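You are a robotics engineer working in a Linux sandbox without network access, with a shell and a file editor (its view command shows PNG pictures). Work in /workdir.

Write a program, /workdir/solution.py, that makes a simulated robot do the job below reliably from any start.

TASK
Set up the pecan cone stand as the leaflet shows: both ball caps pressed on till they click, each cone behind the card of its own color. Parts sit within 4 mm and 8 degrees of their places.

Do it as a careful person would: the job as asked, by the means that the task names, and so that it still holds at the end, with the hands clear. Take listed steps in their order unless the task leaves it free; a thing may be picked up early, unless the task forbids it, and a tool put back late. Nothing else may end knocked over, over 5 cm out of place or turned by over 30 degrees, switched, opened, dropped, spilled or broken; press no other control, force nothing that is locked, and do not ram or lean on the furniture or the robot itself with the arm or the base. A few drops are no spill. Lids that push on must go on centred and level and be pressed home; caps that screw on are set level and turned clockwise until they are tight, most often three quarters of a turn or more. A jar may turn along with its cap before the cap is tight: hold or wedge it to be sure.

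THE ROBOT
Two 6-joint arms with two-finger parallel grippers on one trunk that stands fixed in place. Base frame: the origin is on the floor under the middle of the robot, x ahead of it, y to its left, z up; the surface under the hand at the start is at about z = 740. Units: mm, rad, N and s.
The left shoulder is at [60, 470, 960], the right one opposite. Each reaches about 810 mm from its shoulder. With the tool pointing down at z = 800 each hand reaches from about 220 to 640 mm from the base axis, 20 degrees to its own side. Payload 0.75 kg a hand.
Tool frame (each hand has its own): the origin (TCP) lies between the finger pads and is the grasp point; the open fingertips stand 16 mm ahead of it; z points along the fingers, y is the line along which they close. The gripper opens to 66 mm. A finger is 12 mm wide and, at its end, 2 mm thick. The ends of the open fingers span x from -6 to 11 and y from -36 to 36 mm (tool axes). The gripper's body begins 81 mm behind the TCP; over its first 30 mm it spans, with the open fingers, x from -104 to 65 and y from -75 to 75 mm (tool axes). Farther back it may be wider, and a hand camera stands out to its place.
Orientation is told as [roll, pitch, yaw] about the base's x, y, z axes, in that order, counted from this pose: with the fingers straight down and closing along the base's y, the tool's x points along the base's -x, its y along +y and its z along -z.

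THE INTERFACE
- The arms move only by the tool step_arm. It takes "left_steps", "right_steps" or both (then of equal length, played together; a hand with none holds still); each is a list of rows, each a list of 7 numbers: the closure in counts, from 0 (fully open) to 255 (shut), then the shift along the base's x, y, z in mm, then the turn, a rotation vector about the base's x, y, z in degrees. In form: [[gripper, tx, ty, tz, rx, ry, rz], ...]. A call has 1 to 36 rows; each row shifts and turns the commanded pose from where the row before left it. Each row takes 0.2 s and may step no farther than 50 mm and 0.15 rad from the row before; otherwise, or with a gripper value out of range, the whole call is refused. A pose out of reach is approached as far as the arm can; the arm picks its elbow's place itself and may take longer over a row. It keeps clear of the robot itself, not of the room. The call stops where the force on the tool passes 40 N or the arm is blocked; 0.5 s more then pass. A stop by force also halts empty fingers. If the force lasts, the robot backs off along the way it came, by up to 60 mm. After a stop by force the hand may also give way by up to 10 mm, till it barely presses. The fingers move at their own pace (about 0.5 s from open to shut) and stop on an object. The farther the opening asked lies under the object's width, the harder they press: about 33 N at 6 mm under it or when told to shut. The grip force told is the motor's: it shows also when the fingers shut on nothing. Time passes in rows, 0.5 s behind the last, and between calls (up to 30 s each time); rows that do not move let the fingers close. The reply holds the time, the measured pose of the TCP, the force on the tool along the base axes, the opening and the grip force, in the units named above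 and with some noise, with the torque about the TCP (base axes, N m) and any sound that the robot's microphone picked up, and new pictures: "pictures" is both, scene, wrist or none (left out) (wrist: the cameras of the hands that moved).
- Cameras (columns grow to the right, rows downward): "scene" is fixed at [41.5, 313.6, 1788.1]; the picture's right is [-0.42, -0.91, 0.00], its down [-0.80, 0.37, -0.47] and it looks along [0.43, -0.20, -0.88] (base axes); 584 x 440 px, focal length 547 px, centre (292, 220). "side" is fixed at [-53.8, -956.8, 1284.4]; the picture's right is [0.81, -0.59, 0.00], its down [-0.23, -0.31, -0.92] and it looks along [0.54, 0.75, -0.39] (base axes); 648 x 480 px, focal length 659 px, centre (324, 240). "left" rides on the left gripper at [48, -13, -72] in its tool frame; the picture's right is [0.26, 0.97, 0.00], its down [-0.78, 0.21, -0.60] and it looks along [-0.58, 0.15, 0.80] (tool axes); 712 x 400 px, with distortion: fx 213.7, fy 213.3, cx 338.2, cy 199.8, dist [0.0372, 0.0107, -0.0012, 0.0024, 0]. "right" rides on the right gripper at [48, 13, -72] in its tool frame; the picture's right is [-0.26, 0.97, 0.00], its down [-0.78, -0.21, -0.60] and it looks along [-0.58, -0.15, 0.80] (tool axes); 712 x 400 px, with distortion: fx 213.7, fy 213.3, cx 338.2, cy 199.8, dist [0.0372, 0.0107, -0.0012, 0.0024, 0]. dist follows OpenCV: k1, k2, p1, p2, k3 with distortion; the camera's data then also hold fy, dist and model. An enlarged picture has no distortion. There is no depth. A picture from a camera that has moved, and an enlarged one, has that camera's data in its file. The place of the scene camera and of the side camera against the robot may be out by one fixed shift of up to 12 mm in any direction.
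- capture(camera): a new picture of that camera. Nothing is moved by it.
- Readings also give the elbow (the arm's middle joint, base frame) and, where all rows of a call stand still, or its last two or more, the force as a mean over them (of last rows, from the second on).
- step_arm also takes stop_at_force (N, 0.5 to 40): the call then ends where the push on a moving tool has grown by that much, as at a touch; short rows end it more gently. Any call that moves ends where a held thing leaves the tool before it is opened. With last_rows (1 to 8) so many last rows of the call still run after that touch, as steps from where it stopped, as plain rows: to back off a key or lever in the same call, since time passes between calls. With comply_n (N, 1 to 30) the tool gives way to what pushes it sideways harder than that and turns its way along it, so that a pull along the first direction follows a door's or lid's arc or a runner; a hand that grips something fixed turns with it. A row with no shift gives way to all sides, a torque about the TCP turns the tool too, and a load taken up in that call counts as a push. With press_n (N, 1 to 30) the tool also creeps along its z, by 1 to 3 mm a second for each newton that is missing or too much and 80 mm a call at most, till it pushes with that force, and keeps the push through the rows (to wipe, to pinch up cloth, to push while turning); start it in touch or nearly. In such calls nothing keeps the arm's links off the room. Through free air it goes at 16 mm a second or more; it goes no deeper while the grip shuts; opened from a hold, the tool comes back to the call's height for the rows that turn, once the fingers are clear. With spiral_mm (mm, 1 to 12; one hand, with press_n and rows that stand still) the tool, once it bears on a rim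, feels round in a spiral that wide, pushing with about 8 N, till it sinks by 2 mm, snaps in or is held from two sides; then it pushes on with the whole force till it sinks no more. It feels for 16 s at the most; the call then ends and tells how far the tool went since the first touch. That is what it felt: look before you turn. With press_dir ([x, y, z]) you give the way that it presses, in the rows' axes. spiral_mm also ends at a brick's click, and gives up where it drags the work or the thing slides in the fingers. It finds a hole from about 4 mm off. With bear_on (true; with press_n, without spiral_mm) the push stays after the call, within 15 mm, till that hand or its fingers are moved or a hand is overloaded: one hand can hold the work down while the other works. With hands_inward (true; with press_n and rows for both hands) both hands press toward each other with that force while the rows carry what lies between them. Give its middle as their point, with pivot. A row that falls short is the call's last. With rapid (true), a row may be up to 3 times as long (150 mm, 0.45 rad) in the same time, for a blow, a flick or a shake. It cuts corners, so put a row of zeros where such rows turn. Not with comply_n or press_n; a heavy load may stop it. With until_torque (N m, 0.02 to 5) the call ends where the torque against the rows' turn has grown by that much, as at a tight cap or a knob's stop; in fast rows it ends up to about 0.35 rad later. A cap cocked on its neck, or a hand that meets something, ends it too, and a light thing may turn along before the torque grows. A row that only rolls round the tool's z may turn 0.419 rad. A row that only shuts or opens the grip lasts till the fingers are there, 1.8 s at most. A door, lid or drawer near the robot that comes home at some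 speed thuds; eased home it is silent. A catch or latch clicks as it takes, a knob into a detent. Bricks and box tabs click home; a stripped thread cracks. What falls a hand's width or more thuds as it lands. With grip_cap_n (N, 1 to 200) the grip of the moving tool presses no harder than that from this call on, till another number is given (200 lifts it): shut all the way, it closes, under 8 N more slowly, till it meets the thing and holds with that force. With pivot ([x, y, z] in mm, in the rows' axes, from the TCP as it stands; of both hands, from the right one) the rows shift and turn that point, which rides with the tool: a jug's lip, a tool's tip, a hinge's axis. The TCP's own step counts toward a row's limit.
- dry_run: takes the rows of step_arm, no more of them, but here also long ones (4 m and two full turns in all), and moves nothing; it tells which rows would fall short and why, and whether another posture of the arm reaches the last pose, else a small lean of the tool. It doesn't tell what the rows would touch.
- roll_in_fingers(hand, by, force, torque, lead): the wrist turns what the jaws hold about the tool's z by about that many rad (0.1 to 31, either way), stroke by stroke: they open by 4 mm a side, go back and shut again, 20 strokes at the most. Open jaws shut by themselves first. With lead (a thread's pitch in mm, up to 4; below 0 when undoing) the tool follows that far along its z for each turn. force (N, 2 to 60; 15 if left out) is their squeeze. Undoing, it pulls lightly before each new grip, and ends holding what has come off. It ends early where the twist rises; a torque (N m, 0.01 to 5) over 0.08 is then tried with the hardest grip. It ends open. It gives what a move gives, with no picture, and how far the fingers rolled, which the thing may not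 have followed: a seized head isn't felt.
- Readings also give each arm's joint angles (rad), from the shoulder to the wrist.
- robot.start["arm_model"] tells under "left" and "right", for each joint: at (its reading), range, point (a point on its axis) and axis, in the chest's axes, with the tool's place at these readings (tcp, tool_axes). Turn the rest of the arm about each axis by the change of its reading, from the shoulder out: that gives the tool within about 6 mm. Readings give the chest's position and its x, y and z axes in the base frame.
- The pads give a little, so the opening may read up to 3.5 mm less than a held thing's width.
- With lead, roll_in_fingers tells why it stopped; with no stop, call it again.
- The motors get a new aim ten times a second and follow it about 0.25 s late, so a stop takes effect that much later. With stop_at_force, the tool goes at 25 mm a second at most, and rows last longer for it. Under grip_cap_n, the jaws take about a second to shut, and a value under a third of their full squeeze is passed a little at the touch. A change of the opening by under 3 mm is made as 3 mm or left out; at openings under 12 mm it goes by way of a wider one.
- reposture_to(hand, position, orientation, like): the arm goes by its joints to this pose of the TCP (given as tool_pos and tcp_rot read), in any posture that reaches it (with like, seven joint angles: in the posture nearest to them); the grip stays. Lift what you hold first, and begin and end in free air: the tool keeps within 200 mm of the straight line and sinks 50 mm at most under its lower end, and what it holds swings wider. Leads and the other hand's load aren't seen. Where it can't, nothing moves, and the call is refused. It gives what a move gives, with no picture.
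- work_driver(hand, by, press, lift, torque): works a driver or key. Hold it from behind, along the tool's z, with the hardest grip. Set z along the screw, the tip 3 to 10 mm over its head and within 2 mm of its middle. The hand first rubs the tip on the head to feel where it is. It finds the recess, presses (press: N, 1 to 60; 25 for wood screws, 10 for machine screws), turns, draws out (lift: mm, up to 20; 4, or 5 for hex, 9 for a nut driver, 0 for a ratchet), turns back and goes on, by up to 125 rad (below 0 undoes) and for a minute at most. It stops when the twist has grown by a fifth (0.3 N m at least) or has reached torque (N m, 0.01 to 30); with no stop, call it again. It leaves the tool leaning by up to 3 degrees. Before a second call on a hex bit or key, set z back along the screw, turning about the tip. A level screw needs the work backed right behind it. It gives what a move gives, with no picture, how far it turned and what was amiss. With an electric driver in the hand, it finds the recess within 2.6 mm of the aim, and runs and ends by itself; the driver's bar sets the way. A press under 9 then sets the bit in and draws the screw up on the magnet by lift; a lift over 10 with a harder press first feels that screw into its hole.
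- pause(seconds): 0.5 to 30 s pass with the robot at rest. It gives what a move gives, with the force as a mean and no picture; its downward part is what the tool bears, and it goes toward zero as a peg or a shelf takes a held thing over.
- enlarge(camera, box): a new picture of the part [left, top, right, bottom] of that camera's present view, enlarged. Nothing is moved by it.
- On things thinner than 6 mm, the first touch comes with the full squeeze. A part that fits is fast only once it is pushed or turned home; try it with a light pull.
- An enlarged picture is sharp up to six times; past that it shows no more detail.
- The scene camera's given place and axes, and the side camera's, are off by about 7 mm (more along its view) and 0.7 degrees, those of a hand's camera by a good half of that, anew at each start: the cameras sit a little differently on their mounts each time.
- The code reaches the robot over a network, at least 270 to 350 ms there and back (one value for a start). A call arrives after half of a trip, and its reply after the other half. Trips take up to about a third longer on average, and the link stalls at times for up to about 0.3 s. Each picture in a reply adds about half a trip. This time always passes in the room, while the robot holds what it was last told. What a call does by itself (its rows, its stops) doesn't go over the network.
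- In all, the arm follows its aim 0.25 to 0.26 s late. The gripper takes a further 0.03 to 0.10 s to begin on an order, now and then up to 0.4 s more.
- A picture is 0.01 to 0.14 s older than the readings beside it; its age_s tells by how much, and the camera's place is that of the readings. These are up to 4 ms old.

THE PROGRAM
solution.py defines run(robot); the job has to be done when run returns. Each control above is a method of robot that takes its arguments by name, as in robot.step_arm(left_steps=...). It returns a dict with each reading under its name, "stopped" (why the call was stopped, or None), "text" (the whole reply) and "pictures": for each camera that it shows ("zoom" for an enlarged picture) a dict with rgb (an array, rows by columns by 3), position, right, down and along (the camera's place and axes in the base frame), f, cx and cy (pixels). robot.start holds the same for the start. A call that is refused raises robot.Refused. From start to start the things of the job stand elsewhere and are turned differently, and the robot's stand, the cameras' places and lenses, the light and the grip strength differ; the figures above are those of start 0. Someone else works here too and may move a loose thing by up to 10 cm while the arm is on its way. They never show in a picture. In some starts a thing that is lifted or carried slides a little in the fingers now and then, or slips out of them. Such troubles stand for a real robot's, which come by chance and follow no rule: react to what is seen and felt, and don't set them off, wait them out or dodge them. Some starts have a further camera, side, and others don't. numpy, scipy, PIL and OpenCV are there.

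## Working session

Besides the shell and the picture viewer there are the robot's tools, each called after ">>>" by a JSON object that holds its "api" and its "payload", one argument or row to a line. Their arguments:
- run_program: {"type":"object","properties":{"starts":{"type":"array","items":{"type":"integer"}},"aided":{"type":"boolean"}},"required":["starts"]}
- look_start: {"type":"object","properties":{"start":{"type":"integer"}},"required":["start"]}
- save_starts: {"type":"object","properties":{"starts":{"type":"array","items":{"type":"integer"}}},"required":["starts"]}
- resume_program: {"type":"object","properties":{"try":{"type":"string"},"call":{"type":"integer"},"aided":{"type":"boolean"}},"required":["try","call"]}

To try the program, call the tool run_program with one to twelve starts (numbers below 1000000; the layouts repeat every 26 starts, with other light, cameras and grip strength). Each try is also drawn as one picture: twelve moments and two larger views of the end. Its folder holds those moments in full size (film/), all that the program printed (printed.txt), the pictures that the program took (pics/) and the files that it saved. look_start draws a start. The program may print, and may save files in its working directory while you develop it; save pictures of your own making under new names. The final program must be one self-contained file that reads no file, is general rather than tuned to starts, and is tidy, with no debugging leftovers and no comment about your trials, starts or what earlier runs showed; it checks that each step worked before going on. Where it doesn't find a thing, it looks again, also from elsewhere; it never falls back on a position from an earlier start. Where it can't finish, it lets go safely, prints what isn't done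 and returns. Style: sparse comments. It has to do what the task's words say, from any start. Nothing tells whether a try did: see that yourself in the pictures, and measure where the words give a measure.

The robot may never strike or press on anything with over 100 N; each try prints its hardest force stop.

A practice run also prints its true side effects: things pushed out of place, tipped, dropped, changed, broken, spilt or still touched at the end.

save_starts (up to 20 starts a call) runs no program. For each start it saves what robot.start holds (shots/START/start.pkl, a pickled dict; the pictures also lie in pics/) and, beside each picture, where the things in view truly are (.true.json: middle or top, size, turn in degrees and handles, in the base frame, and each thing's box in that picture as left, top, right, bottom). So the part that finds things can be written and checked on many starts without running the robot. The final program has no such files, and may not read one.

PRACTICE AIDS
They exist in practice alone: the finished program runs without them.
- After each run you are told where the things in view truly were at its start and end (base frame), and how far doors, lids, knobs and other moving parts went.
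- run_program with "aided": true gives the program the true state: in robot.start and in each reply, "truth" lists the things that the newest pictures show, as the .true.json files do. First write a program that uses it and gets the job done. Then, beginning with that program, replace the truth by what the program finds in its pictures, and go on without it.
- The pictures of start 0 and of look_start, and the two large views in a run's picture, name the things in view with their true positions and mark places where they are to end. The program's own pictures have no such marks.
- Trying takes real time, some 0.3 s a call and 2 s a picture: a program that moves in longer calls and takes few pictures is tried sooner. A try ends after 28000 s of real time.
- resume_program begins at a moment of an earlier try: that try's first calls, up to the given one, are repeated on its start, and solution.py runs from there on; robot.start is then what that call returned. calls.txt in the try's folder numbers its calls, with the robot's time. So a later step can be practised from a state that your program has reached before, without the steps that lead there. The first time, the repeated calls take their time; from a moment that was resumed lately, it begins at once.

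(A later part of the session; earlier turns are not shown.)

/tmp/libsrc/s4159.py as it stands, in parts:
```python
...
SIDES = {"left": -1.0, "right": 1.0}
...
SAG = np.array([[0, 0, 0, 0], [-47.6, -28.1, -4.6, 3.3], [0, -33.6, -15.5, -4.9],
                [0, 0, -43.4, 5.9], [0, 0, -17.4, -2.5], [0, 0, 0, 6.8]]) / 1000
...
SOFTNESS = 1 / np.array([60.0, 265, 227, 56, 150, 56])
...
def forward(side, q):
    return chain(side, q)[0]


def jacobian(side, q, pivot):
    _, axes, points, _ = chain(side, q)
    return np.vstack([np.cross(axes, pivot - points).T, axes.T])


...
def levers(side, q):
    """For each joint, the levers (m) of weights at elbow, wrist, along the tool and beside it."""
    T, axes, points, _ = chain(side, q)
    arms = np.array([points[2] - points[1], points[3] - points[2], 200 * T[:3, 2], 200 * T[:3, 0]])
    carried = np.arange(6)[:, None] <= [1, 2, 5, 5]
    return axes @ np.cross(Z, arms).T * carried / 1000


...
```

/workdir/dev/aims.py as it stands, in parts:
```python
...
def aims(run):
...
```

```bash
cd /workdir; cat src/i_skill.py src/j_job.py; cat dev/t4.py dev/hooks.py dev/mk.py dev/cfg.py dev/fake.py dev/dry.py
```

```text
# ---------------------------------------------------------------- handling

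def surroundings(thing, margin):
    P = apply(thing.T, np.vstack(thing.shape.corners))
    return np.array(slices(np.c_[P.min(0) - margin, P.max(0) + margin]))


class Handler(Planner):
    """Takes things up, passes them on, slides them and lays them down."""

    def sight(self, cameras, P, focus):
        for thing, sure in zip(focus, self.look(cameras, P, focus)):
            if sure < 0.45:
                raise Trouble(f"the {thing} isn't to be seen where it should be")

    def line_up(self, arm, target, points, tolerance, look):
        """Brings points that ride with the tool over their places; look puts the target right."""
        moved = np.inf
        for attempt in range(9):
            if moved > 2.5:
                look(attempt == 0)
            miss = arm.miss(target(), points)
            if norm(miss[:, :2], axis=1).max() < tolerance * (1 + 0.15 * attempt) and abs(miss[:, 2]).max() < 2.5:
                return
            moved = norm(miss, axis=1).max()
            arm.descend(target())

    def grasp(self, arm, thing, hold, grips, opening=None):
        arm.set_fingers(opening or grips.opening)
        above = lambda: raised(thing.T @ hold, grips.rise)
        self.travel(arm, above())
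        P = np.vstack([round_about(apply(thing.T @ hold, TIP), 65), round_about(thing.middle, 65)])
        self.line_up(arm, above, [TIP], 1.0, lambda first: self.sight([arm.name], P, {thing: 5 if first else 2}))
        arm.move(thing.T @ hold, speed=8, free=False)
        self.shut_on(arm, thing, hold, grips)

    def shut_on(self, arm, thing, hold, grips):
        slip = untwist(inv(arm.T) @ thing.T @ hold, TIP) * [1, 0, 1, 0, 1, 0]
        arm.set_fingers(0, grips.force)
        if not -4.5 < arm.width - grips.width < 3:
            raise Trouble(f"the fingers missed the {thing}")
        arm.hold(thing, twist(slip, TIP) @ inv(hold))

    def take(self, arm, thing, hold):
        grips = LIFTS[thing.kind]
        self.grasp(arm, thing, hold, grips)
        arm.move(raised(arm.T, 13), speed=4, free=False)
        arm.move(raised(arm.T, grips.rise - 10), speed=10)
        if arm.width < grips.width - 6:
            raise Trouble(f"the {thing} slipped out")

    def let_go(self, arm, grips):
        arm.held = None
        arm.set_fingers(grips.opening)
        arm.move(raised(arm.T, grips.rise), speed=10, free=False)

    def turn_for(self, arm, T, rise):
        """Of the turns that leave the held thing looking the same, takes the one that suits the arm best at T."""
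        grips = copy(LIFTS[arm.held.kind])
        grips.poses, grips.costs = inv(arm.grip)[None], np.zeros(1)
        stances = Stances(self, arm, arm.held, [T], grips, max(rise, grips.rise))
        while not stances.confirm(0, 0):
            if stances.best[0, 0] == np.inf:
                raise Trouble(f"the {arm.held} sits awkwardly in the fingers")
        arm.hold(arm.held, inv(stances.hold(0, 0)))

    def watch_held(self, arm, P, first, others=()):
        self.sight([arm.name, *self.fixed], P, {arm.held: 3 if first else 1, **{t: 4 if first else 1 for t in others}})

    def lay(self, arm, T):
        thing = arm.held
        self.turn_for(arm, T, 0)
        tool = lambda height: raised(T, height) @ inv(arm.grip)
        self.travel(arm, tool(25))
        P = surroundings(Thing(thing.kind, T=T), 35)
        self.line_up(arm, lambda: tool(12), [TIP], 2.0, lambda first: self.watch_held(arm, P, first))
        arm.move(tool(-2), speed=4, free=False)
        thing.T, thing.on = T, None
        for under in self.all(thing.kind):
            if norm(T[:3, 3] - raised(under.T, 10)[:3, 3]) < 6:
                thing.sit(under, inv(under.T) @ raised(at(*T[:2, 3], TABLE, yaw_of(T)), 10), sliding(1.5, 0.8))
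        self.let_go(arm, LIFTS[thing.kind])
        self.sight([arm.name], P, {thing: 5})

    def hand_over(self, giver, T, holds):
        """Takes the held thing to T, where the other hand takes it over."""
        thing, taker, grips = giver.held, self.other(giver), LIFTS[giver.held.kind]
        given, taken = holds
        turn = min(grips.turns, key=lambda turn: norm(turn @ inv(giver.grip) - given))
        giver.hold(thing, giver.grip @ inv(turn))
        self.travel(giver, T @ inv(giver.grip))
        taker.set_fingers(grips.opening)
        before = lambda: backed(thing.T @ taken, 45)
        self.travel(taker, before(), giving_way=False)
        P = round_about(thing.middle, 130)
        self.line_up(taker, before, [TIP], 1.5, lambda first: self.sight([taker.name, giver.name], P, {thing: 3}))
        taker.move(thing.T @ taken, speed=8)
        self.shut_on(taker, thing, taken, grips)
        giver.held = None
        giver.set_fingers(grips.opening)
        giver.move(backed(giver.T, 60), speed=12)
        self.park(giver)

    def slide(self, thing, way):
        """Slides a thing along as much of the way as one hold allows."""
        grips = SLIDES[thing.kind]
        options = [Stances(self, arm, thing, way, grips, grips.rise) for arm in self.arms.values()]
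        while True:
            costs = np.array([stances.best for stances in options])
            lasting = np.isfinite(costs.cumsum(1))
            gains = np.where(lasting, 1 - 0.25 * np.minimum(costs, 3), 0).sum(1)
            k, g = np.unravel_index(gains.argmax(), gains.shape)
            count = lasting[k, :, g].sum()
            if count < 2:
                raise Trouble(f"there is no hold to slide the {thing} by")
            if all(options[k].confirm(p, g) for p in range(count)):
                break
        arm = options[k].arm
        self.grasp(arm, thing, grips.poses[g], grips)
        lead = np.zeros(6)
        for first in range(1, count, 3):
            part = way[first:min(first + 3, count)]
            arm.move(*(twist(lead, T[:3, 3]) @ T @ inv(arm.grip) for T in part), speed=8, free=False)
            self.set_level(arm, thing)
            lead = np.clip(0.5 * lead + 0.7 * untwist(part[-1] @ inv(thing.T), thing.T[:3, 3]), -LEAD, LEAD)
        arm.move(arm.T, free=False)
        arm.held, thing.on = None, None
        self.let_go(arm, grips)
        self.sight([arm.name, "scene"], surroundings(thing, 20), {thing: 5})

    def set_level(self, arm, thing):
        """Looks where a thing has got to that is held but lies on the table."""
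        thing.T, thing.on, arm.held = at(*thing.T[:2, 3], TABLE, yaw_of(thing.T)), None, None
        self.sight([arm.name, "scene"], surroundings(thing, 20), {thing: 10})
        arm.hold(thing, inv(arm.T) @ thing.T)

    def swing(self, thing):
        """Turns a thing that lies too far across the arms' way to be held, by shutting the fingers on it askew."""
        grips = SLIDES[thing.kind]
        for skew in rad([15, -15, 25, -25, 35, -35]):
            swung = np.array([twist(np.r_[0, 0, 0, skew * Z], apply(thing.T @ hold, TIP)) @ thing.T for hold in grips.poses])
            room = floor_room(footprint(thing, swung), self.obstacles(thing)[:-1])
            for arm in self.arms.values():
                costs = strain(arm, swung @ grips.poses) + grips.costs
                for g in np.argsort(costs):
                    tool = swung[g] @ grips.poses[g]
                    if costs[g] < 2 and room[g] > 10 and self.crowding(arm, thing, tool, grips, grips.rise) < np.inf:
                        self.grasp(arm, thing, inv(thing.T) @ tool, grips, OPEN)
                        arm.hold(thing, inv(grips.poses[g]))
                        self.set_level(arm, thing)
                        thing.on = None
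                        return self.let_go(arm, grips)
        raise Trouble(f"the {thing} is out of reach")


LEAD = np.array([7, 7, 0, 0, 0, rad(5)])


# ---------------------------------------------------------------- the job

# for each kind: how deep it goes onto or into its place, how well it has to be lined up, and its play when there
FITS = {"board": (10, 0.4, spread((0.4, 0.5, 0.3), (0.2, 0.6, 0.3))),
        "shelf": (22, 0.7, spread((0.8, 0.5, 0.4), (0.3, 0.2, 0.3))),
        "cap": (12, 0.6, spread((0.8, 0.6, 1.0), 0.1)),
        "cone": (73, 2.0, spread((0.8, 0.8, 1.0), (2.0, 2.0, 0.1))),
        "post": (12, 0.6, spread((0.8, 0.6, 0.5), (0.6, 0.6, 0.1))),
        "sign": (14, 0.7, spread((1.2, 0.8, 0.5), (1.0, 0.2, 0.4))),
        "card": (10, 0.35, spread((0.4, 0.4, 0.7), (2.5, 0.5, 0.5)))}


class Place:
    """Where a part belongs: on a point of one or two parts that are put up before it."""

    def __init__(self, name, kind, paint, *bearers):
        self.name, self.kind, self.paint, self.bearers, self.thing = name, kind, paint, bearers, None
        self.seat = at(*np.mean([apply(place.seat, point) for place, point in bearers], 0)) if bearers else np.eye(4)

    def goal(self):
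        points = [apply(place.thing.T, point) for place, point in self.bearers]
        along = points[1] - points[0] if len(points) == 2 else self.bearers[0][0].thing.T[:3, 0]
        return at(*np.mean(points, 0), np.arctan2(along[1], along[0]))


def leaflet_steps():
    """The base, and the places in the order of the leaflet."""
    base, ends = Place("base", "base", None), (("left", -END), ("right", END))
    rows = [(paint, COLOURS[paint]) for paint in ("blue", "green", "red")]
    boards = [Place(f"{end} end board", "board", None, (base, (u, 14, 6))) for end, u in ends]
    on_boards = lambda name, kind, point: [Place(f"{end} {name}", kind, None, (board, point))
                                           for (end, _), board in zip(ends, boards)]
    front = Place("front shelf", "shelf", None, *((board, (0, -36, 82)) for board in boards))
    back = Place("back shelf", "shelf", None, *((board, (0, 36, 110)) for board in boards))
    caps, posts = on_boards("ball cap", "cap", (0, -36, 92)), on_boards("sign post", "post", (0, 36, 120))
    cones = lambda row, shelf: [Place(f"{paint} {row} cone", "cone", paint, (shelf, (u, 0, -63))) for paint, u in rows]
    sign = Place("sign", "sign", None, *((post, (0, 0, 71)) for post in posts))
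    cards = [Place(f"{paint} card", "card", paint, (base, (u, -72, 6))) for paint, u in rows]
    return base, [*boards, front, back, *caps, *cones("back", back), *posts, sign, *cones("front", front), *cards]


class Job(Handler):
    def __init__(self, robot):
        super().__init__(robot)
        self.ground, self.places = leaflet_steps()

    @property
    def base(self):
        return self.ground.thing

    def loose(self, kind=None, paint=None):
        """The parts that aren't put up yet and have nothing lying on them."""
        return [t for t in self.things if t.kind in LIFTS and kind in (None, t.kind) and paint in (None, t.paint)
                and t.on is not self.base and self.family(t) == [t]]

    def site_cost(self, poses):
        """How hard it would be to put the stand up with its base at each of the poses."""
        rack = self.all("rack")[0]
        near = min(self.arms.values(), key=lambda arm: norm(shoulder(arm.side) - rack.middle))
        overhang = self.edge - footprint(self.base, poses)[..., 0].min(1)
        costs = np.where((overhang < 55) & (poses[:, 0, 3] < 480), np.maximum(overhang, 0) / 60, np.inf)
        for place in self.places:
            if place.kind in ("board", "card", "shelf", "sign") and np.isfinite(costs).any():
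                arm, grips, ok = near if place.kind in ("board", "card") else self.other(near), LIFTS[place.kind], costs < 9
                costs[ok] += Stances(self, arm, None, poses[ok] @ place.seat, grips, grips.rise).best.min(1)
                costs[~ok] = np.inf
        return costs

    def bring_base(self):
        """Does the next move that gets the base to where both arms can work on it; tells whether it is there."""
        movable = [t for t in self.things if t.kind in ("shelf", "cap", "cone")]
        way = self.way_over_table(self.base, self.site_cost, movable)
        if way is None:
            raise Trouble("there is no way to get the base within reach")
        if len(way) == 1:
            return True
        prints = footprint(self.base, way[1:])
        blocking = [t for t in movable if floor_room(prints, [t]).min() < 10]
        if not blocking:
            self.slide(self.base, way)
            return False
        plans = []
        for thing in [self.family(t)[-1] for t in blocking]:
            place = next(p for p in self.places if p.kind == thing.kind and p.paint in (None, thing.paint))
            stops = self.stops(thing, [Thing("base", T=T) for T in way])
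            plans.append((*self.by_table(self.stances(thing, [thing.T]), stops, self.stances(thing, [way[-1] @ place.seat])), thing))
        cost, arm, hold, stop, thing = min(plans, key=lambda plan: plan[0])
        if cost == np.inf:
            raise Trouble(f"the {thing} can't be got out of the way of the base")
        self.take(arm, thing, hold)
        self.lay(arm, stop)
        return False

    def fill(self, place):
        """Does the next move that gets a part to its place; tells whether it is there."""
        rise = FITS[place.kind][0] + 8
        options = [(t, self.stances(t, [t.T]), self.stances(t, [self.release_pose(place)], rise))
                   for t in self.loose(place.kind, place.paint)]
        if not options:
            raise Trouble(f"there is no part for the {place.name}")
        cost, arm, hold, _, thing = min(((*self.direct(starts, ends), t) for t, starts, ends in options), key=lambda p: p[0])
        if cost < np.inf:
            self.take(arm, thing, hold)
            return self.put_up(arm, place)
        for thing, starts, ends in options:
            cost, arm, hold, meeting, holds = self.by_hand(thing, starts, ends)
            if cost < np.inf:
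                self.take(arm, thing, hold)
                self.hand_over(arm, meeting, holds)
                return self.put_up(self.other(arm), place)
        for thing, starts, ends in options:
            cost, arm, hold, stop = self.by_table(starts, self.stops(thing), ends)
            if cost < np.inf:
                self.take(arm, thing, hold)
                self.lay(arm, stop)
                return False
        if place.kind not in SLIDES:
            raise Trouble(f"the {thing} can't be got to its place")
        worth = lambda poses: 3 * np.min([some.best.min(1) for some in self.stances(thing, poses)], 0)
        way = self.way_over_table(thing, worth)
        if way is None or len(way) == 1:
            self.swing(thing)
        else:
            self.slide(thing, way)
        return False

    def release_pose(self, place):
        """Where a part is let go. A card is leant forward, as the cones leave no room for the hand above it."""
        if place.kind == "card":
            return place.goal() @ at(z=10) @ pose(rx(rad(12))) @ at(z=-3.5)
        return place.goal()

    def put_up(self, arm, place):
        thing, (depth, tolerance, play) = arm.held, FITS[place.kind]
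        depth = 3.5 if place.kind == "card" else depth
        self.turn_for(arm, self.release_pose(place), depth + 8)
        tool = lambda height: raised(self.release_pose(place), height) @ inv(arm.grip)
        self.travel(arm, tool(depth + 15))
        bearers = [bearer.thing for bearer, _ in place.bearers]
        P = surroundings(Thing(thing.kind, T=raised(place.goal(), depth / 2)), 30)
        half = thing.shape.box_half * 0.9 * (thing.shape.box_half > 25) * [1, 1, 0]
        ends = lambda: apply(arm.grip, [half, -half])
        look = lambda first: self.watch_held(arm, P, first, [self.base])
        for attempt in range(6):
            self.line_up(arm, lambda: tool(depth + 4), ends(), tolerance, look)
            arm.move(tool(max(depth - 8, -2)), speed=2.5, free=False)
            look(False)
            if -arm.miss(tool(depth), ends())[:, 2].min() < -2.5:
                break
            arm.move(raised(arm.T, 6), speed=4, free=False)
        else:
            raise Trouble(f"the {thing} doesn't go in")
        arm.move(tool(-2), speed=6, free=False)
        arm.push(*[4] * 3)
        if place.kind == "cap":
            for force in (10, 16, 22, 28):
                arm.push(*[force] * 4)
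                if "click" in arm.heard:
                    break
        arm.push(0, 0)
        thing.T = place.goal()
        thing.sit(self.base, place.seat, play, (0, 0, depth))
        self.let_go(arm, LIFTS[thing.kind])
        self.sight([arm.name, *self.fixed], P, {thing: 3})
        place.thing = thing
        return True

    def assemble(self):
        self.survey()
        self.ground.thing = self.all("base")[0]
        while not self.bring_base():
            pass
        for place in self.places:
            while not self.fill(place):
                pass
        for arm in self.arms.values():
            self.park(arm)
import hooks,os,traceback
from hooks import say
def run(robot):
    robot=hooks.install(globals(),robot); hooks.trace(globals())
    cfg={}; exec(open('/workdir/dev/cfg.py').read(),cfg)
    try:
        if robot.start['time_s']>0: job=hooks.restore()
        else:
            job=Job(robot); job.survey(); job.ground.thing=job.all('base')[0]; say('missing',job.missing(),'edge',job.edge); hooks.checkpoint(job,'survey')
        if not job.places[0].thing:
            while not job.bring_base(): hooks.checkpoint(job,'base')
        for place in job.places:
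            if place.name==cfg['STOP']: break
            while not place.thing:
                job.fill(place); hooks.checkpoint(job,place.name)
    except Exception: say(traceback.format_exc()); print(traceback.format_exc()[-200:])
"""development hooks: logging, overlays, checkpoints"""
import pickle,time,os,cv2,numpy as np
from logr import Log
from viz import draw,sheet
class Ctx: n=0; t0=time.time(); c0=time.process_time(); log=None
def wire(im,v,things,col,s=1):
    for t in things:
        for c in t.shape.corners:
            uv,d=v.project(c@t.T[:3,:3].T+t.T[:3,3])
            if d.min()>3:
                h=cv2.convexHull(((uv+.5)*s-.5).astype(np.float32))[:,0]; cv2.polylines(im,[np.round(h*16).astype(np.int32)],True,col,1,cv2.LINE_AA,4)
def say(*a):
    with open('dev.txt','a') as f: print(f'[{Ctx.log.n if Ctx.log else 0}]',*a,file=f)
def install(G,robot):
    Ctx.log=robot=Log(robot); np.set_printoptions(precision=2,suppress=True,linewidth=200)
    Scene,Trace=G['Scene'],G['Trace']; fit=Scene.fit
    def fit2(self,views,focus):
        Ctx.n+=1; T0={t:t.T.copy() for t in focus}; t0=time.process_time()
        out=fit(self,views,focus); ims=[]
        for v in views:
            ims.append(draw([Trace(v,self.things,most=900)],1))
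        os.makedirs('looks',exist_ok=True); sheet(ims,f'looks/{Ctx.n:03d}.jpg',len(ims))
        msg=[]
        for t,q in zip(focus,out):
            xi=G['untwist'](t.T@G['inv'](T0[t]),T0[t][:3,3]); msg.append(f'{t} {q:.2f} d{xi[:3].round(1)} {np.degrees(xi[3:]).round(1)}')
        say(f'look{Ctx.n}',','.join(f"{v.camera}{G['support']([Trace(v,self.things)]):.2f}" for v in views),' | '.join(msg),*[f'{n[0]}b{a.bias[:3].round(1)}{np.degrees(np.linalg.norm(a.bias[3:])):.2f}' for n,a in self.arms.items() if any(v.camera==n for v in views)],f'{time.process_time()-t0:.1f}s')
        return out
    Scene.fit=fit2
    return robot

class P(pickle.Pickler):
    def persistent_id(s,o):
        G=Ctx.G
        if o is Ctx.log: return ('robot',)
        if isinstance(o,type) and G.get(o.__name__) is o and o.__module__==G['Thing'].__module__: return ('class',o.__name__)
        if isinstance(o,G['Shape']):
            for k,v in G['SHAPES'].items():
                if v is o: return ('shape',k)
class U(pickle.Unpickler):
    def persistent_load(s,p): return Ctx.log if p[0]=='robot' else Ctx.G[p[1]] if p[0]=='class' else Ctx.G['SHAPES'][p[1]]
def checkpoint(job,what=''):
    os.makedirs('ck',exist_ok=True); lenses=job.lenses
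    for l in lenses.values():
        for a in ('rgb','smooth','distances','paints'): l.__dict__.pop(a,None)
    with open(f'ck/{Ctx.log.n}.pkl','wb') as f: P(f).dump(job)
    r=Ctx.log.lastmove; np.save(f'ck/{Ctx.log.n}.npy',np.r_[r['left_tool_pos'],r['right_tool_pos'],r['left_tcp_rot'],r['right_tcp_rot'],r['time_s']/300])
    say('CHECKPOINT',what,f'wall {time.time()-Ctx.t0:.0f}s')
def restore(path=None):
    import glob
    r=Ctx.log.start; sig=np.r_[r['left_tool_pos'],r['right_tool_pos'],r['left_tcp_rot'],r['right_tcp_rot'],r['time_s']/300]
    d,path=min((np.linalg.norm(np.load(f)-sig),f[:-3]+'pkl') for f in glob.glob('/workdir/runs/*/ck/*.npy')); say('resume',path,d)
    Ctx.log.n=int(os.path.basename(path)[:-4])
    with open(path,'rb') as f: return U(f).load()
def trace(G):
    """log the skills"""
    Ctx.G=G; Job,Arm=G['Job'],G['Arm']
    def wrap(cls,name,before=None,after=None):
        f=getattr(cls,name)
        def g(self,*a,**k):
            if before: say(name,before(self,*a,**k))
            r=f(self,*a,**k)
            if after: say(name,after(self,r,*a,**k))
            return r
        setattr(cls,name,g)
    lean=lambda T:f'{np.degrees(np.arccos(-T[2,2])):.0f}'
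    wrap(Job,'grasp',lambda s,arm,t,h,*a:f'{arm.name} {t} at {t.T[:3,3].round(0)} lean {lean(t.T@h)}')
    wrap(Job,'lay',lambda s,arm,T:f'{T[:3,3].round(0)}')
    wrap(Job,'put_up',lambda s,arm,p:f'{arm.name} {p.name}')
    wrap(Job,'slide',lambda s,t,way:f'{t} {len(way)} to {way[-1][:2,3].round(0)} {np.degrees(G["yaw_of"](way[-1])):.0f}')
    wrap(Arm,'set_fingers',None,lambda s,r,w,*a:f'{w} -> {s.width}')
    wrap(Arm,'push',None,lambda s,r,*f:f'{f} at {s.T[:3,3].round(1)} F {Ctx.log.last[s.name+"_contact_force"]} w {s.width} {"CLICK" if "click" in s.heard else ""}')
    wrap(Arm,'move',None,lambda s,r,*p,**k:f'miss {s.miss(p[-1],[G["TIP"]])[0].round(1)} {np.degrees(G["rotvec"](p[-1][:3,:3]@s.T[:3,:3].T)).round(1)} z {s.T[2,3]:.1f} F {Ctx.log.last[s.name+"_contact_force"]}')
"""mk.py [test file] : builds solution.py from src (+ a development tail)"""
import glob,sys
src=''.join(open(f).read() for f in sorted(glob.glob('/workdir/src/[a-z]_*.py')))
if len(sys.argv)>1: src+='\n\nimport sys; sys.path.insert(0,"/workdir/dev")\n'+open(sys.argv[1]).read()
compile(src,'solution.py','exec'); open('/workdir/solution.py','w').write(src); print(len(src.splitlines()),'lines')
STOP='left ball cap'; RESUME=''
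"""a robot without physics or pictures, for trying the planner"""
import pickle,numpy as np
class Fake:
    class Refused(Exception): pass
    def __init__(s,G,start):
        s.G=G; s.start=pickle.load(open(f'/workdir/shots/{start}/start.pkl','rb')); s.r={k:v for k,v in s.start.items() if k!='pictures'}; s.aim={}; s.rows=0; s.n=0; s.stop={'left':0,'right':0}
        s.r.update(stopped=None,text='click')
    def put(s,h):
        G=s.G; side=G['SIDES'][h]; q=G['inverse'](side,s.aim[h]); q=q-(G['levers'](side,q)*G['SAG']).sum(1); T=G['forward'](side,q)
        s.r[h+'_tool_pos']=T[:3,3].copy(); s.r[h+'_tcp_rot']=G['Rotation'].from_matrix(T[:3,:3]@G['DOWN']).as_euler('xyz'); s.n+=1
        return dict(s.r)
    def reposture_to(s,hand,position,orientation):
        G=s.G; s.aim[hand]=G['pose'](G['Rotation'].from_euler('xyz',orientation).as_matrix()@G['DOWN'],position); return s.put(hand)
    def step_arm(s,left_steps=None,right_steps=None,**kw):
        G=s.G; h='left' if left_steps else 'right'
        if h not in s.aim: s.reposture_to(h,s.r[h+'_tool_pos'],s.r[h+'_tcp_rot'])
        for x in left_steps or right_steps:
            T=s.aim[h]; s.aim[h]=G['pose'](G['rot'](np.radians(x[4:]))@T[:3,:3],T[:3,3]+x[1:4]); s.rows+=1; s.r[h+'_gripper_width']=66-x[0]*.2588 if x[0]<255 else s.stop[h]
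        return s.put(h)
"""dry.py layouts.. : the whole job on the kinematic fake"""
import sys,time,traceback; sys.path.insert(0,'/workdir/dev')
from lib import *; from off import *; from viz import sheet
import fake
class Dry(Job):
    def look(s,cameras,P,focus): s.pics+=len(cameras); return [1]*len(focus)
    def survey(s): pass
    def glance(s,*a,**k): pass
    def shut_on(s,arm,thing,hold,grips):
        s.robot.stop[arm.name]=grips.width; super().shut_on(arm,thing,hold,grips)
    def note(s,m): s.log.append(m)
    def grasp(s,arm,thing,hold,grips,*a):
        s.note(f'{arm.name[0].upper()}:{thing.kind}{deg(np.arccos(-(thing.T@hold)[2,2])):.0f}'); super().grasp(arm,thing,hold,grips,*a)
    def lay(s,arm,T): s.note(f'lay({T[0,3]:.0f},{T[1,3]:.0f},{T[2,3]-TABLE:.0f})'); super().lay(arm,T)
    def hand_over(s,*a): s.note('hand'); super().hand_over(*a)
    def swing(s,*a): s.note('swing'); super().swing(*a)
    def slide(s,thing,way):
        s.ims.append(top(s,f'{s.n} slide',[Thing(thing.kind,T=T) for T in way[1::2]])); super().slide(thing,way); s.note(f'slid({thing.T[0,3]:.0f},{thing.T[1,3]:.0f},{deg(yaw_of(thing.T)):.0f})')
    def put_up(s,arm,place):
        r=super().put_up(arm,place); s.note(f'>{deg(np.arccos(-arm.T[2,2])):.0f}'); return r
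ims=[]
for n in map(int,sys.argv[1:]):
    t0=time.time(); c=scene(globals(),n,Dry); c.log=[]; c.ims=[]; c.n=n; c.pics=0
    try:
        for a in c.arms.values(): c.park(a)
        c.assemble(); res='ok'
    except Trouble as e: res='TROUBLE '+str(e)
    except Exception: res=traceback.format_exc()
    print(n,res,f'{time.time()-t0:.0f}s calls {c.robot.n} rows {c.robot.rows} pics {c.pics}\n  ',' '.join(c.log),flush=True); ims+=c.ims+[top(c,f'{n} end')]
sheet(ims,f'/tmp/dry{sys.argv[1]}.png',4)
```

View /workdir/start0/pics/000_scene.png

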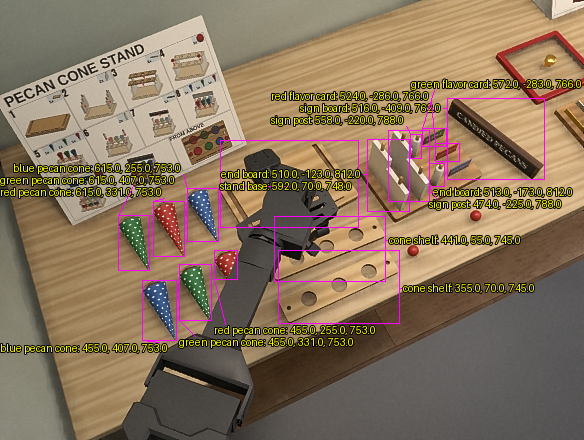

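```bash
cd /workdir; cat dev/logr.py dev/aims.py dev/lib.py dev/off.py dev/replay.py; ls runs/020_start0 runs/020_start0/ck; awk 'NR>=1' runs/020_start0/dev.txt | grep -n "put_up\|CHECK" 
```

```text
import pickle,time,numpy as np,cv2
class Log:
    """wraps the robot and records each call"""
    def __init__(s,robot,name='log.pkl'):
        s.r=robot; s.f=open(name,'wb'); s.Refused=robot.Refused; s.start=robot.start; s.n=0; s.lastmove=s.last=robot.start; s.put('start',{},robot.start)
    def put(s,name,kw,r,note=None):
        r=dict(r); pics={}
        for c,p in (r.get('pictures') or {}).items():
            p=dict(p); p['png']=cv2.imencode('.png',p.pop('rgb'))[1]; pics[c]=p
        r['pictures']=pics
        pickle.dump((name,kw,r),s.f); s.f.flush()
    def note(s,**kw):
        pickle.dump(('note',kw,{}),s.f); s.f.flush()
    def __getattr__(s,name):
        def call(**kw):
            r=getattr(s.r,name)(**kw); s.n+=1; s.put(name,kw,r); s.last=r
            if 'left_tool_pos' in r: s.lastmove=r
            odd=[l for l in r.get('text','').split('\n') if l and not l.startswith(('time_s','left_','right_','chest','left j','right j'))]
            if name!='enlarge' and (odd or r.get('stopped')):
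                with open('dev.txt','a') as f: print(f'[{s.n}] !!',r.get('stopped'),odd,file=f)
            return r
        return call
def load(path):
    out=[]
    with open(path,'rb') as f:
        while True:
            try: n,kw,r=pickle.load(f)
            except Exception: break
            out.append((n,kw,r))
    return out
def pic(p):
    p=dict(p); p['rgb']=cv2.imdecode(p['png'],1); return p
import sys; sys.path.insert(0,'/workdir/dev')
from lib import *; from logr import load
def aims(run):
    L=load(f'/workdir/runs/{run}/log.pkl'); aim={}; out=[]
    def rd(r,h):
        a=r[h+'_tcp_rot']; return pose(rz(a[2])@ry(a[1])@rx(a[0])@DOWN,r[h+'_tool_pos'])
    for i,(n,kw,r) in enumerate(L):
        if n=='reposture_to': aim[kw['hand']]=pose(Rotation.from_euler('xyz',kw['orientation']).as_matrix()@DOWN,kw['position'])
        if n=='step_arm':
            h='left' if 'left_steps' in kw else 'right'; Q=[]
            if h not in aim: continue
            for x in kw[h+'_steps']:
                T=aim[h]; aim[h]=pose(rot(rad(x[4:]))@T[:3,:3],T[:3,3]+x[1:4]); Q.append(inverse(SIDES[h],aim[h]))
            q=inverse(SIDES[h],rd(r,h)); out.append((i,h,np.array(Q),q,r))
            if r['stopped']: aim[h]=rd(r,h)
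    return out
if __name__=='__main__':
    a,b=map(int,sys.argv[2:4])
    for i,h,Q,q,r in aims(sys.argv[1]):
        if a<=i<=b and len(Q)>3:
            e=(Q[-1]-q-(levers(SIDES[h],q)*SAG).sum(1))*1000
            print(i,h[0],len(Q),'lag',e.round(1),'last moves',((Q[-1]-Q[-4])*1000).round(0),'elbow',((Q[:,2]-Q[-1,2])*1000).round(0)[-9:], 'q',(q[1:3]*1000).round(0))
import glob,os
_src=''.join(open(f).read() for f in sorted(glob.glob('/workdir/src/[a-z]_*.py')))
os.makedirs('/tmp/libsrc',exist_ok=True); _p=f'/tmp/libsrc/s{os.getpid()}.py'; open(_p,'w').write(_src)
exec(compile(_src,_p,'exec'))
np.set_printoptions(precision=2,suppress=True,linewidth=200)
"""offline scenes"""
import pickle,cv2,numpy as np
from fake import Fake
def scene(G,n,cls=None):
    S=pickle.load(open('/workdir/dev/scenes.pkl','rb'))[n]; c=(cls or G['Cell'])(Fake(G,n)); c.edge=S['edge']
    for k,p,T in S['things']:
        if k=='rack':
            g=G['stocked_rack'](); G['put'](g,T); c.things+=g
        elif k not in('board','post','card'): c.things.append(G['Thing'](k,p,T))
    c.parks={name:c.parking_places(arm)[0] for name,arm in c.arms.items()}
    return c
COL={'red':(220,30,30),'green':(0,160,0),'blue':(30,60,220),'white':(120,120,120),'dark':(60,30,0),None:(190,130,50)}
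def top(c,title='',extra=(),s=.36):
    im=np.full((int(800*s),int(1180*s),3),255,np.uint8); px=lambda P:np.round(np.c_[600-P[:,1],900-P[:,0]]*s*16).astype(np.int32)
    cv2.line(im,*map(tuple,px(np.array([[c.edge,600],[c.edge,-600]]))),(0,0,0),1,cv2.LINE_AA,4)
    for y in (470,-470):
        for r in (521,625): cv2.circle(im,tuple(px(np.array([[60,y]]))[0]),int(r*s*16),(215,215,215),1,cv2.LINE_AA,4)
    for t in list(c.things)+list(extra):
        for k in t.shape.corners:
            cv2.polylines(im,[cv2.convexHull(px(k@t.T[:3,:3].T+t.T[:3,3]))],True,COL[t.paint] if t in c.things else (200,0,200),1,cv2.LINE_AA,4)
        if t.kind=='base': cv2.line(im,*map(tuple,px(np.array([[-90,-72,0],[90,-72,0]])@t.T[:3,:3].T+t.T[:3,3])),(200,0,200),2,cv2.LINE_AA,4)
    cv2.putText(im,title,(im.shape[1]-150,16),0,.5,(0,0,0)); cv2.rectangle(im,(0,0),(im.shape[1]-1,im.shape[0]-1),(0,0,0))
    return im
"""feeds a logged try back to the program"""
from logr import load,pic
class Replay:
    class Refused(Exception): pass
    def __init__(s,run,first=0):
        s.L=load(f'/workdir/runs/{run}/log.pkl'); s.start=s.get(0); s.n=first; s.i=first
    def get(s,i):
        r=dict(s.L[i][2]); r['pictures']={k:pic(p) for k,p in r['pictures'].items()}; return r
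    def __getattr__(s,name):
        def call(**kw):
            s.i+=1; s.n+=1
            if s.i>=len(s.L) or s.L[s.i][0]!=name: raise StopIteration(f'call {s.i} {name}')
            s.last=s.get(s.i); return s.last
        return call
runs/020_start0:
calls.txt
ck
dev.txt
film
film.png
log.pkl
looks
pics
printed.txt
solution.py

runs/020_start0/ck:
123.npy
123.pkl
187.npy
187.pkl
312.npy
312.pkl
44.npy
44.pkl
68.npy
68.pkl
95.npy
95.pkl
2:[44] CHECKPOINT survey wall 137s
22:[68] CHECKPOINT base wall 197s
43:[95] CHECKPOINT base wall 264s
68:[123] CHECKPOINT base wall 336s
82:[136] put_up right left end board
113:[187] CHECKPOINT left end board wall 477s
122:[196] put_up right right end board
189:[312] CHECKPOINT right end board wall 749s
200:[322] put_up left front shelf
230:    return self.put_up(arm, place)
234:  File "solution.py", line 1969, in put_up
```

```bash
cd /workdir; sed -n '/CHECKPOINT base/,$p' runs/020_start0/dev.txt | sed -n '/grasp right board/,/CHECKPOINT left end/p' | cut -c1-190 | head -70
```

```text
[123] grasp right board at [ 514. -170.  746.] lean 10
[124] set_fingers 22 -> 22.0
[126] look20 right0.89 board 0.87 d[ 0.  -0.3  0. ] [ 0.  0. -0.] rb[-0.  -0.2  0.4]0.12 0.3s
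[127] move miss [-0.5  1.1 -0.9] [-0.2  0.1 -0.2] z 878.0 F [1.0, 0.7, 2.7]
[128] look21 right0.91 board 0.90 d[-0.1  0.1  0. ] [ 0.  0. -0.] rb[ 0.1 -0.3  0.3]0.12 0.1s
[129] move miss [0.8 1.3 0.7] [ 0.1 -0.2  0.1] z 876.5 F [0.2, -0.3, 3.6]
[130] move miss [2.4 1.5 2.5] [ 0.4 -0.5  0.2] z 874.7 F [-7.1, -6.1, 1.2]
[131] move miss [-0.4  0.4 -0.4] [ 0.  -0.1 -0.2] z 877.6 F [-5.5, -3.0, 2.6]
[132] look22 right0.91 board 0.89 d[-0.  -0.1  0. ] [ 0.  0. -0.] rb[ 0.2 -0.4  0.1]0.13 0.2s
[133] move miss [-2.9 -1.7 -2.5] [-0.4  0.3  0.1] z 829.6 F [1.7, 0.8, 4.0]
[134] set_fingers 0 -> 9.3
[135] move miss [-0.5 -0.3  4.9] [ 0.1 -0.1  0.1] z 837.1 F [1.2, 1.5, -6.9]
[136] move miss [-0.1 -0.6  4.8] [-0.1  0.1 -0.1] z 872.3 F [2.5, 1.5, -6.8]
[136] put_up right left end board
[142] look23 right0.88,scene0.97,side0.87 board 0.89 d[1.1 0.1 1.5] [-0.4 -0.6 -0.2] | base 0.90 d[-0.3 -0.7  0. ] [-0.   0.  -0.1] rb[0.4 0.9 1. ]0.08 0.8s
[143] move miss [-0.2 -0.1 -3.7] [-0.2 -0.  -0. ] z 846.8 F [-1.3, -2.7, 2.5]
[146] look24 right0.90,scene0.97,side0.87 board 0.90 d[-0.2  0.   0.3] [0.  0.1 0.1] | base 0.91 d[ 0. -0. -0.] [-0.  0. -0.] rb[0.4 0.9 1.4]0.12 0.4s
[147] move miss [-1.3  1.3  0.1] [ 0.4 -0.1 -0.1] z 843.1 F [-3.5, -6.6, 1.0]
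[150] look25 right0.91,scene0.96,side0.86 board 0.91 d[ 0.1 -0.2 -0.4] [-0.1  0.  -0.1] | base 0.91 d[-0. -0. -0.] [-0.  0.  0.] rb[0.5 0.9 1. ]0.11 0.5s
[151] move miss [ 1.4  0.2 -0.1] [-0.1 -0.1  0.1] z 843.2 F [-2.9, -3.3, 1.7]
[152] move miss [ 0.3  0.1 -0.1] [-0.1  0.3  0.1] z 843.3 F [-3.3, -5.5, 1.2]
[153] move miss [-0.1 -1.5 -4.9] [-0.2  0.5  0.1] z 836.1 F [0.8, -0.5, 7.3]
[156] look26 right0.89,scene0.97,side0.89 board 0.91 d[-1.   0.3  0. ] [0.3 0.5 0.2] | base 0.90 d[-0.   0.6  0. ] [-0.   0.  -0.3] rb[0.3 0.5 1.4]0.17 0.5s
[157] move miss [-0.7 -2.2 -2.7] [-0.1  0.  -0.1] z 845.5 F [-2.4, -5.0, -4.0]
[160] look27 right0.88,scene0.96,side0.88 board 0.88 d[ 0.6 -0.1  0.3] [-0.2 -0.2 -0.2] | base 0.91 d[0.1 0.1 0. ] [-0.  0. -0.] rb[0.4 0.8 1.1]0.14 0.8s
[161] move miss [0.2 1.5 0.6] [ 0.3 -0.4  0. ] z 842.4 F [-1.6, -3.5, 1.0]
[164] look28 right0.90,scene0.96,side0.87 board 0.89 d[ 0.1 -0.3 -0.4] [-0.  0.  0.] | base 0.91 d[-0.  0.  0.] [ 0. -0. -0.] rb[0.5 0.5 0.9]0.11 0.4s
[165] move miss [-0.2 -2.3 -1.7] [-0.4  0.4 -0. ] z 844.8 F [0.1, -0.6, 2.6]
[166] move miss [-0.8  1.  -0.2] [ 0.1  0.2 -0.1] z 843.4 F [-1.3, -2.1, 2.5]
[169] look29 right0.90,scene0.97,side0.87 board 0.91 d[-0.2  0.1  0.2] [-0.  0. -0.] | base 0.91 d[-0.  0.  0.] [ 0. -0.  0.] rb[0.4 0.7 1.2]0.10 0.8s
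[170] move miss [ 0.1 -1.  -0.2] [-0.3 -0.1  0. ] z 843.4 F [1.7, 1.4, 2.2]
[171] move miss [0.6 0.3 0.4] [ 0.2 -0.3 -0.2] z 842.9 F [-1.8, -6.2, 1.7]
[172] move miss [-0.   1.   1.5] [ 0.3 -0.1  0.3] z 841.7 F [-4.4, -8.0, 1.4]
[173] move miss [-0.7 -0.6 -1.1] [ 0.   0.1 -0.3] z 844.3 F [-3.2, -4.9, 1.8]
[174] move miss [-1.2 -1.5 -2.4] [-0.6  0.4 -0.1] z 845.5 F [1.3, 1.8, 3.2]
[175] move miss [1.5 2.3 2.5] [ 0.6 -0.4  0.1] z 840.8 F [-3.2, -6.3, 0.6]
[176] move miss [-0.5 -0.5 -2.2] [0.1 0.1 0.3] z 833.4 F [0.7, -1.8, 3.3]
[179] look30 right0.85,scene0.97,side0.89 board 0.90 d[-0.4  0.1 -0.3] [0.1 0.3 0.1] | base 0.88 d[0.  0.5 0. ] [-0.   0.  -0.2] rb[0.4 0.6 1. ]0.12 0.3s
[180] move miss [-0.5 -0.2 -2.1] [-0.2 -0.2 -0. ] z 829.5 F [0.5, 0.8, 3.4]
[181] push (4, 4, 4) at [322.9  57.6 829. ] F [-2.0, -5.2, 5.4] w 9.3 
[182] push (0, 0) at [322.9  57.6 829. ] F [1.5, 4.1, 4.2] w 9.3 
[183] set_fingers 22 -> 22.4
[184] move miss [ 0.4 -1.5  3.7] [-0.1 -0.1  0. ] z 875.0 F [1.0, 2.0, -5.3]
[187] look31 right0.81,scene0.97,side0.88 board 0.93 d[ 0.2  0.8 -0.3] [-0.1  0.2 -0.1] rb[0.7 0.6 1.5]0.12 0.6s
[187] CHECKPOINT left end board wall 477s
[187] grasp right board at [ 512. -122.  746.] lean 50
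[188] set_fingers 22 -> 22.4
[191] look32 right0.87 board 0.93 d[ 0.  -0.3  0. ] [ 0.   0.  -0.1] rb[-0.3 -1.1 -0.7]0.32 0.3s
[192] move miss [ 1.  -0.1 -1.8] [-0.2  0.2  0.1] z 871.3 F [-1.2, -0.7, 2.9]
[193] move miss [ 1.2 -0.6  1.1] [ 0.3 -0.4 -0.2] z 818.6 F [-4.7, -5.2, 3.4]
[194] set_fingers 0 -> 9.1
[195] move miss [1.4 0.6 6.3] [ 0.6 -0.7  0.1] z 824.7 F [2.8, 2.8, -7.3]
[196] move miss [ 0.5 -0.2  5.8] [ 0.3 -0.4 -0.1] z 858.9 F [1.0, 0.0, -6.4]
[196] put_up right right end board
[201] look33 right0.89,scene0.94,side0.73 board 0.93 d[-0.2 -0.6 -0.2] [-0. -0.  0.] | base 0.93 d[0.5 0.6 0. ] [ 0.  -0.   0.1] rb[-0.1  0.5  0.2]0.30 0.8s
[202] move miss [-0.5  1.  -2.2] [-0.1  0.3 -0.1] z 835.2 F [-11.7, -8.1, 2.6]
[205] look34 right0.86,scene0.94,side0.76 board 0.92 d[0.1 0.3 0.3] [ 0.  -0.1 -0.1] | base 0.93 d[0.1 0.1 0. ] [ 0. -0. -0.] rb[-0.1  0.7  0.5]0.28 0.5s
[206] move miss [-0.6 -0.1 -0.1] [ 0.2 -0.  -0.1] z 833.2 F [-12.3, -9.1, 1.2]
[209] look35 right0.88,scene0.95,side0.76 board 0.93 d[ 0.1 -0.2 -0.1] [-0.1 -0.  -0.1] | base 0.94 d[0.  0.1 0. ] [-0.  0. -0.] rb[-0.   0.5  0.4]0.27 0.4s
[210] move miss [-2.2 -1.3 -0.7] [-0.1  0.3  0.2] z 833.7 F [-3.0, -3.0, 1.6]
[211] move miss [-0.1  0.6 -0.5] [ 0.1 -0.  -0. ] z 833.6 F [-11.7, -8.3, 2.0]
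[214] look36 right0.86,scene0.94,side0.77 board 0.92 d[0.1 0.2 0. ] [ 0.1 -0.1 -0.1] | base 0.92 d[-0. -0. -0.] [-0.  0. -0.] rb[-0.1  0.5  0.5]0.31 0.7s
[215] move miss [-0.6 -0.8 -5.1] [-0.2  0.3 -0. ] z 826.2 F [-10.5, -9.4, 5.1]
[218] look37 right0.83,scene0.95,side0.76 board 0.93 d[-1.   0.1 -0. ] [0.  0.6 0.5] | base 0.91 d[ 0.2  0.4 -0. ] [-0.   0.   0.2] rb[-0.1  0.5  0.5]0.24 0.4s
[219] move miss [0.4 0.1 5.9] [ 0.  -0.1  0. ] z 826.5 F [13.3, 9.7, -8.1]
[222] look38 right0.82,scene0.94,side0.78 board 0.93 d[-0.4  0.3  0.2] [0.1 0.3 0.2] | base 0.91 d[ 0.2  0.3 -0. ] [ 0. -0.  0.] rb[0.1 0.8 0.7]0.29 0.6s
[223] move miss [1.1 1.  0.4] [-0.1 -0.1  0.2] z 832.8 F [-12.9, -8.4, 2.5]
[226] look39 right0.87,scene0.94,side0.80 board 0.92 d[ 2.2  0.1 -0.2] [-0.1 -1.  -0.8] | base 0.95 d[-1.3 -1.5  0. ] [-0.   0.  -0.7] rb[0.4 1.  0.4]0.27 0.6s
[227] move miss [ 0.7 -1.5 -0.3] [-0. -0. -0.] z 833.5 F [-14.8, -10.6, 3.2]
[230] look40 right0.88,scene0.95,side0.80 board 0.93 d[-0.3 -0.2  0.2] [0.1 0.  0.1] | base 0.94 d[-0.3 -0.3 -0. ] [-0.  0. -0.] rb[0.2 0.8 0.5]0.27 0.8s
```

```bash
cd /workdir; cat > /tmp/lag.py <<'E'
import sys; sys.path.insert(0,'/workdir/dev')
from aims import *
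rows=[]
for i,h,Q,q,r in aims('020_start0'):
    if 125<i<320 and h=='right' and len(Q)>3:
        e=(Q[-1]-q-(levers(SIDES[h],q)*SAG).sum(1))*1000
        J=jacobian(SIDES[h],q,forward(SIDES[h],q)[:3,3]); w=np.r_[np.array(r[h+'_contact_force'])/1000,r[h+'_moment']]
        tau=-J.T@w
        if 143<=i<=176 or 202<=i<=240: print(i,'lag',e.round(1),'tau',tau.round(2),'rest',(e-tau*SOFTNESS*1000).round(1))
E
OMP_NUM_THREADS=1 python3 /tmp/lag.py
```

```text
143 lag [ 2.  14.   4.6 -0.5 -1.9  1.9] tau [ 0.05  0.89 -0.24 -0.08 -0.73 -0.05] rest [ 1.3 10.6  5.6  0.9  3.   2.7]
147 lag [  4.7   7.   13.3   2.  -12.5   5.1] tau [-0.09 -0.56 -1.98  0.05 -1.69 -0.01] rest [ 6.2  9.1 22.1  1.  -1.3  5.2]
151 lag [ 2.6 13.   1.3 -1.3 -2.4  2.3] tau [-0.71  0.27 -0.85 -0.12 -1.01  0.05] rest [14.5 12.   5.1  0.8  4.3  1.4]
152 lag [ 0.7 15.2 -2.4  3.5  2.2 -1.2] tau [-0.27 -0.04 -1.37 -0.11 -1.2  -0.03] rest [ 5.3 15.3  3.6  5.5 10.2 -0.7]
153 lag [-3.  20.5  3.9 10.1 -2.6 -9.7] tau [0.5  4.09 2.15 0.04 0.06 0.03] rest [-11.3   5.   -5.6   9.4  -3.  -10.2]
157 lag [ -0.2 -12.8   6.2   2.9  -6.9  -2.6] tau [ 0.   -2.82 -2.62  0.07 -1.04  0.04] rest [-0.2 -2.1 17.7  1.7  0.  -3.4]
161 lag [ 3.4 12.4  1.5 -1.4 -8.2  2.6] tau [ 0.07 -0.1  -0.96  0.04 -0.95 -0.  ] rest [ 2.3 12.8  5.8 -2.2 -1.9  2.7]
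165 lag [ 0.7 13.2  5.4  2.2 -0.1  0.2] tau [ 0.19  1.25  0.49  0.04 -0.22  0.01] rest [-2.5  8.4  3.3  1.5  1.4  0. ]
166 lag [ 2.2 15.8 -0.8  4.1 -0.6  2.1] tau [-0.13  0.95 -0.1  -0.07 -0.63 -0.01] rest [ 4.4 12.2 -0.4  5.4  3.6  2.4]
170 lag [ 2.5 14.8  0.5 -0.4  3.2  3.4] tau [0.49 1.3  1.04 0.1  0.24 0.02] rest [-5.7  9.9 -4.1 -2.2  1.6  3.1]
171 lag [ 3.  11.5  6.2 -2.6 -6.9  6.4] tau [ 0.62 -0.01 -1.43  0.2  -1.43  0.03] rest [-7.4 11.5 12.5 -6.1  2.6  5.9]
172 lag [ 2.7 10.2  4.5  1.2 -6.5 -1.6] tau [-0.21 -0.47 -2.25 -0.01 -1.93 -0.  ] rest [ 6.3 12.  14.4  1.3  6.4 -1.5]
173 lag [  2.9   9.   12.9   2.1 -11.1   3.7] tau [-0.43  0.12 -1.26 -0.12 -1.34  0.01] rest [10.   8.5 18.4  4.2 -2.2  3.5]
174 lag [ 2.9 15.6  4.9  3.1  2.9  5.9] tau [0.18 1.9  1.41 0.01 0.31 0.01] rest [-0.2  8.5 -1.3  3.   0.8  5.7]
175 lag [ 2.7 10.9  3.7  2.3 -9.7  3.1] tau [-0.04 -0.73 -1.98  0.03 -1.59  0.  ] rest [ 3.5 13.7 12.4  1.7  0.8  3.1]
176 lag [  1.9  12.3  12.1   6.5 -13.   -5.6] tau [ 0.83  1.51  0.44  0.21 -0.4  -0.01] rest [-11.9   6.6  10.2   2.7 -10.4  -5.5]
202 lag [  3.3  19.  -13.3  -0.9  -1.9   6. ] tau [-1.9  -0.28 -2.37  0.37 -2.57  0.09] rest [35.  20.  -2.9 -7.5 15.2  4.4]
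206 lag [ 3.  10.9  2.2  7.9 -7.5 -6.5] tau [-1.63 -1.37 -3.09  0.49 -2.71  0.  ] rest [30.1 16.1 15.8 -0.9 10.6 -6.6]
210 lag [ 2.   5.9 12.7  9.6 -5.5 -9.6] tau [-0.17  0.36 -0.48  0.14 -0.81  0.04] rest [  4.8   4.6  14.9   7.   -0.1 -10.4]
211 lag [ 3.1 10.2  5.9  9.9 -7.9 -8.5] tau [-1.78 -0.72 -2.61  0.31 -2.61  0.01] rest [32.9 12.9 17.4  4.4  9.5 -8.6]
215 lag [ 2.2 17.3  3.7  8.6 -7.6 -7.7] tau [-0.85  1.27 -1.44  0.12 -2.44  0.07] rest [16.3 12.5 10.   6.4  8.7 -8.9]
219 lag [  2.3 -20.2   2.9   0.6   3.3   5.3] tau [ 1.88 -3.03  0.77  0.22  2.69 -0.04] rest [-28.9  -8.7  -0.5  -3.3 -14.6   6. ]
223 lag [  3.4  19.2 -15.6  -0.9   2.5   1.4] tau [-2.1  -0.36 -2.56  0.27 -2.51  0.01] rest [38.4 20.6 -4.3 -5.8 19.2  1.3]
227 lag [ 0.1 13.6 -2.3  5.3  0.2 -6.8] tau [-1.9  -0.18 -2.83  0.25 -2.84 -0.04] rest [31.7 14.3 10.2  1.  19.2 -6.1]
231 lag [ 1.1 17.4 -9.6  4.9  3.5 -3.6] tau [-1.95 -0.73 -2.96  0.34 -2.73 -0.02] rest [33.7 20.2  3.4 -1.3 21.7 -3.2]
235 lag [ 3.5 14.3 -4.7  0.8 -1.9 -1.1] tau [-1.38 -0.18 -1.97  0.34 -2.    0.05] rest [26.5 15.   4.  -5.2 11.4 -2. ]
236 lag [  5.   16.8  12.7   2.1 -13.2  -9.9] tau [-0.89  2.67 -0.14 -0.31 -1.81  0.  ] rest [19.9  6.8 13.3  7.7 -1.1 -9.9]
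240 lag [  1.3 -14.9   3.9   5.7   6.7  -2. ] tau [ 0.76 -2.35 -1.41  0.47  0.04 -0.05] rest [-11.3  -6.   10.2  -2.6   6.4  -1.1]
```

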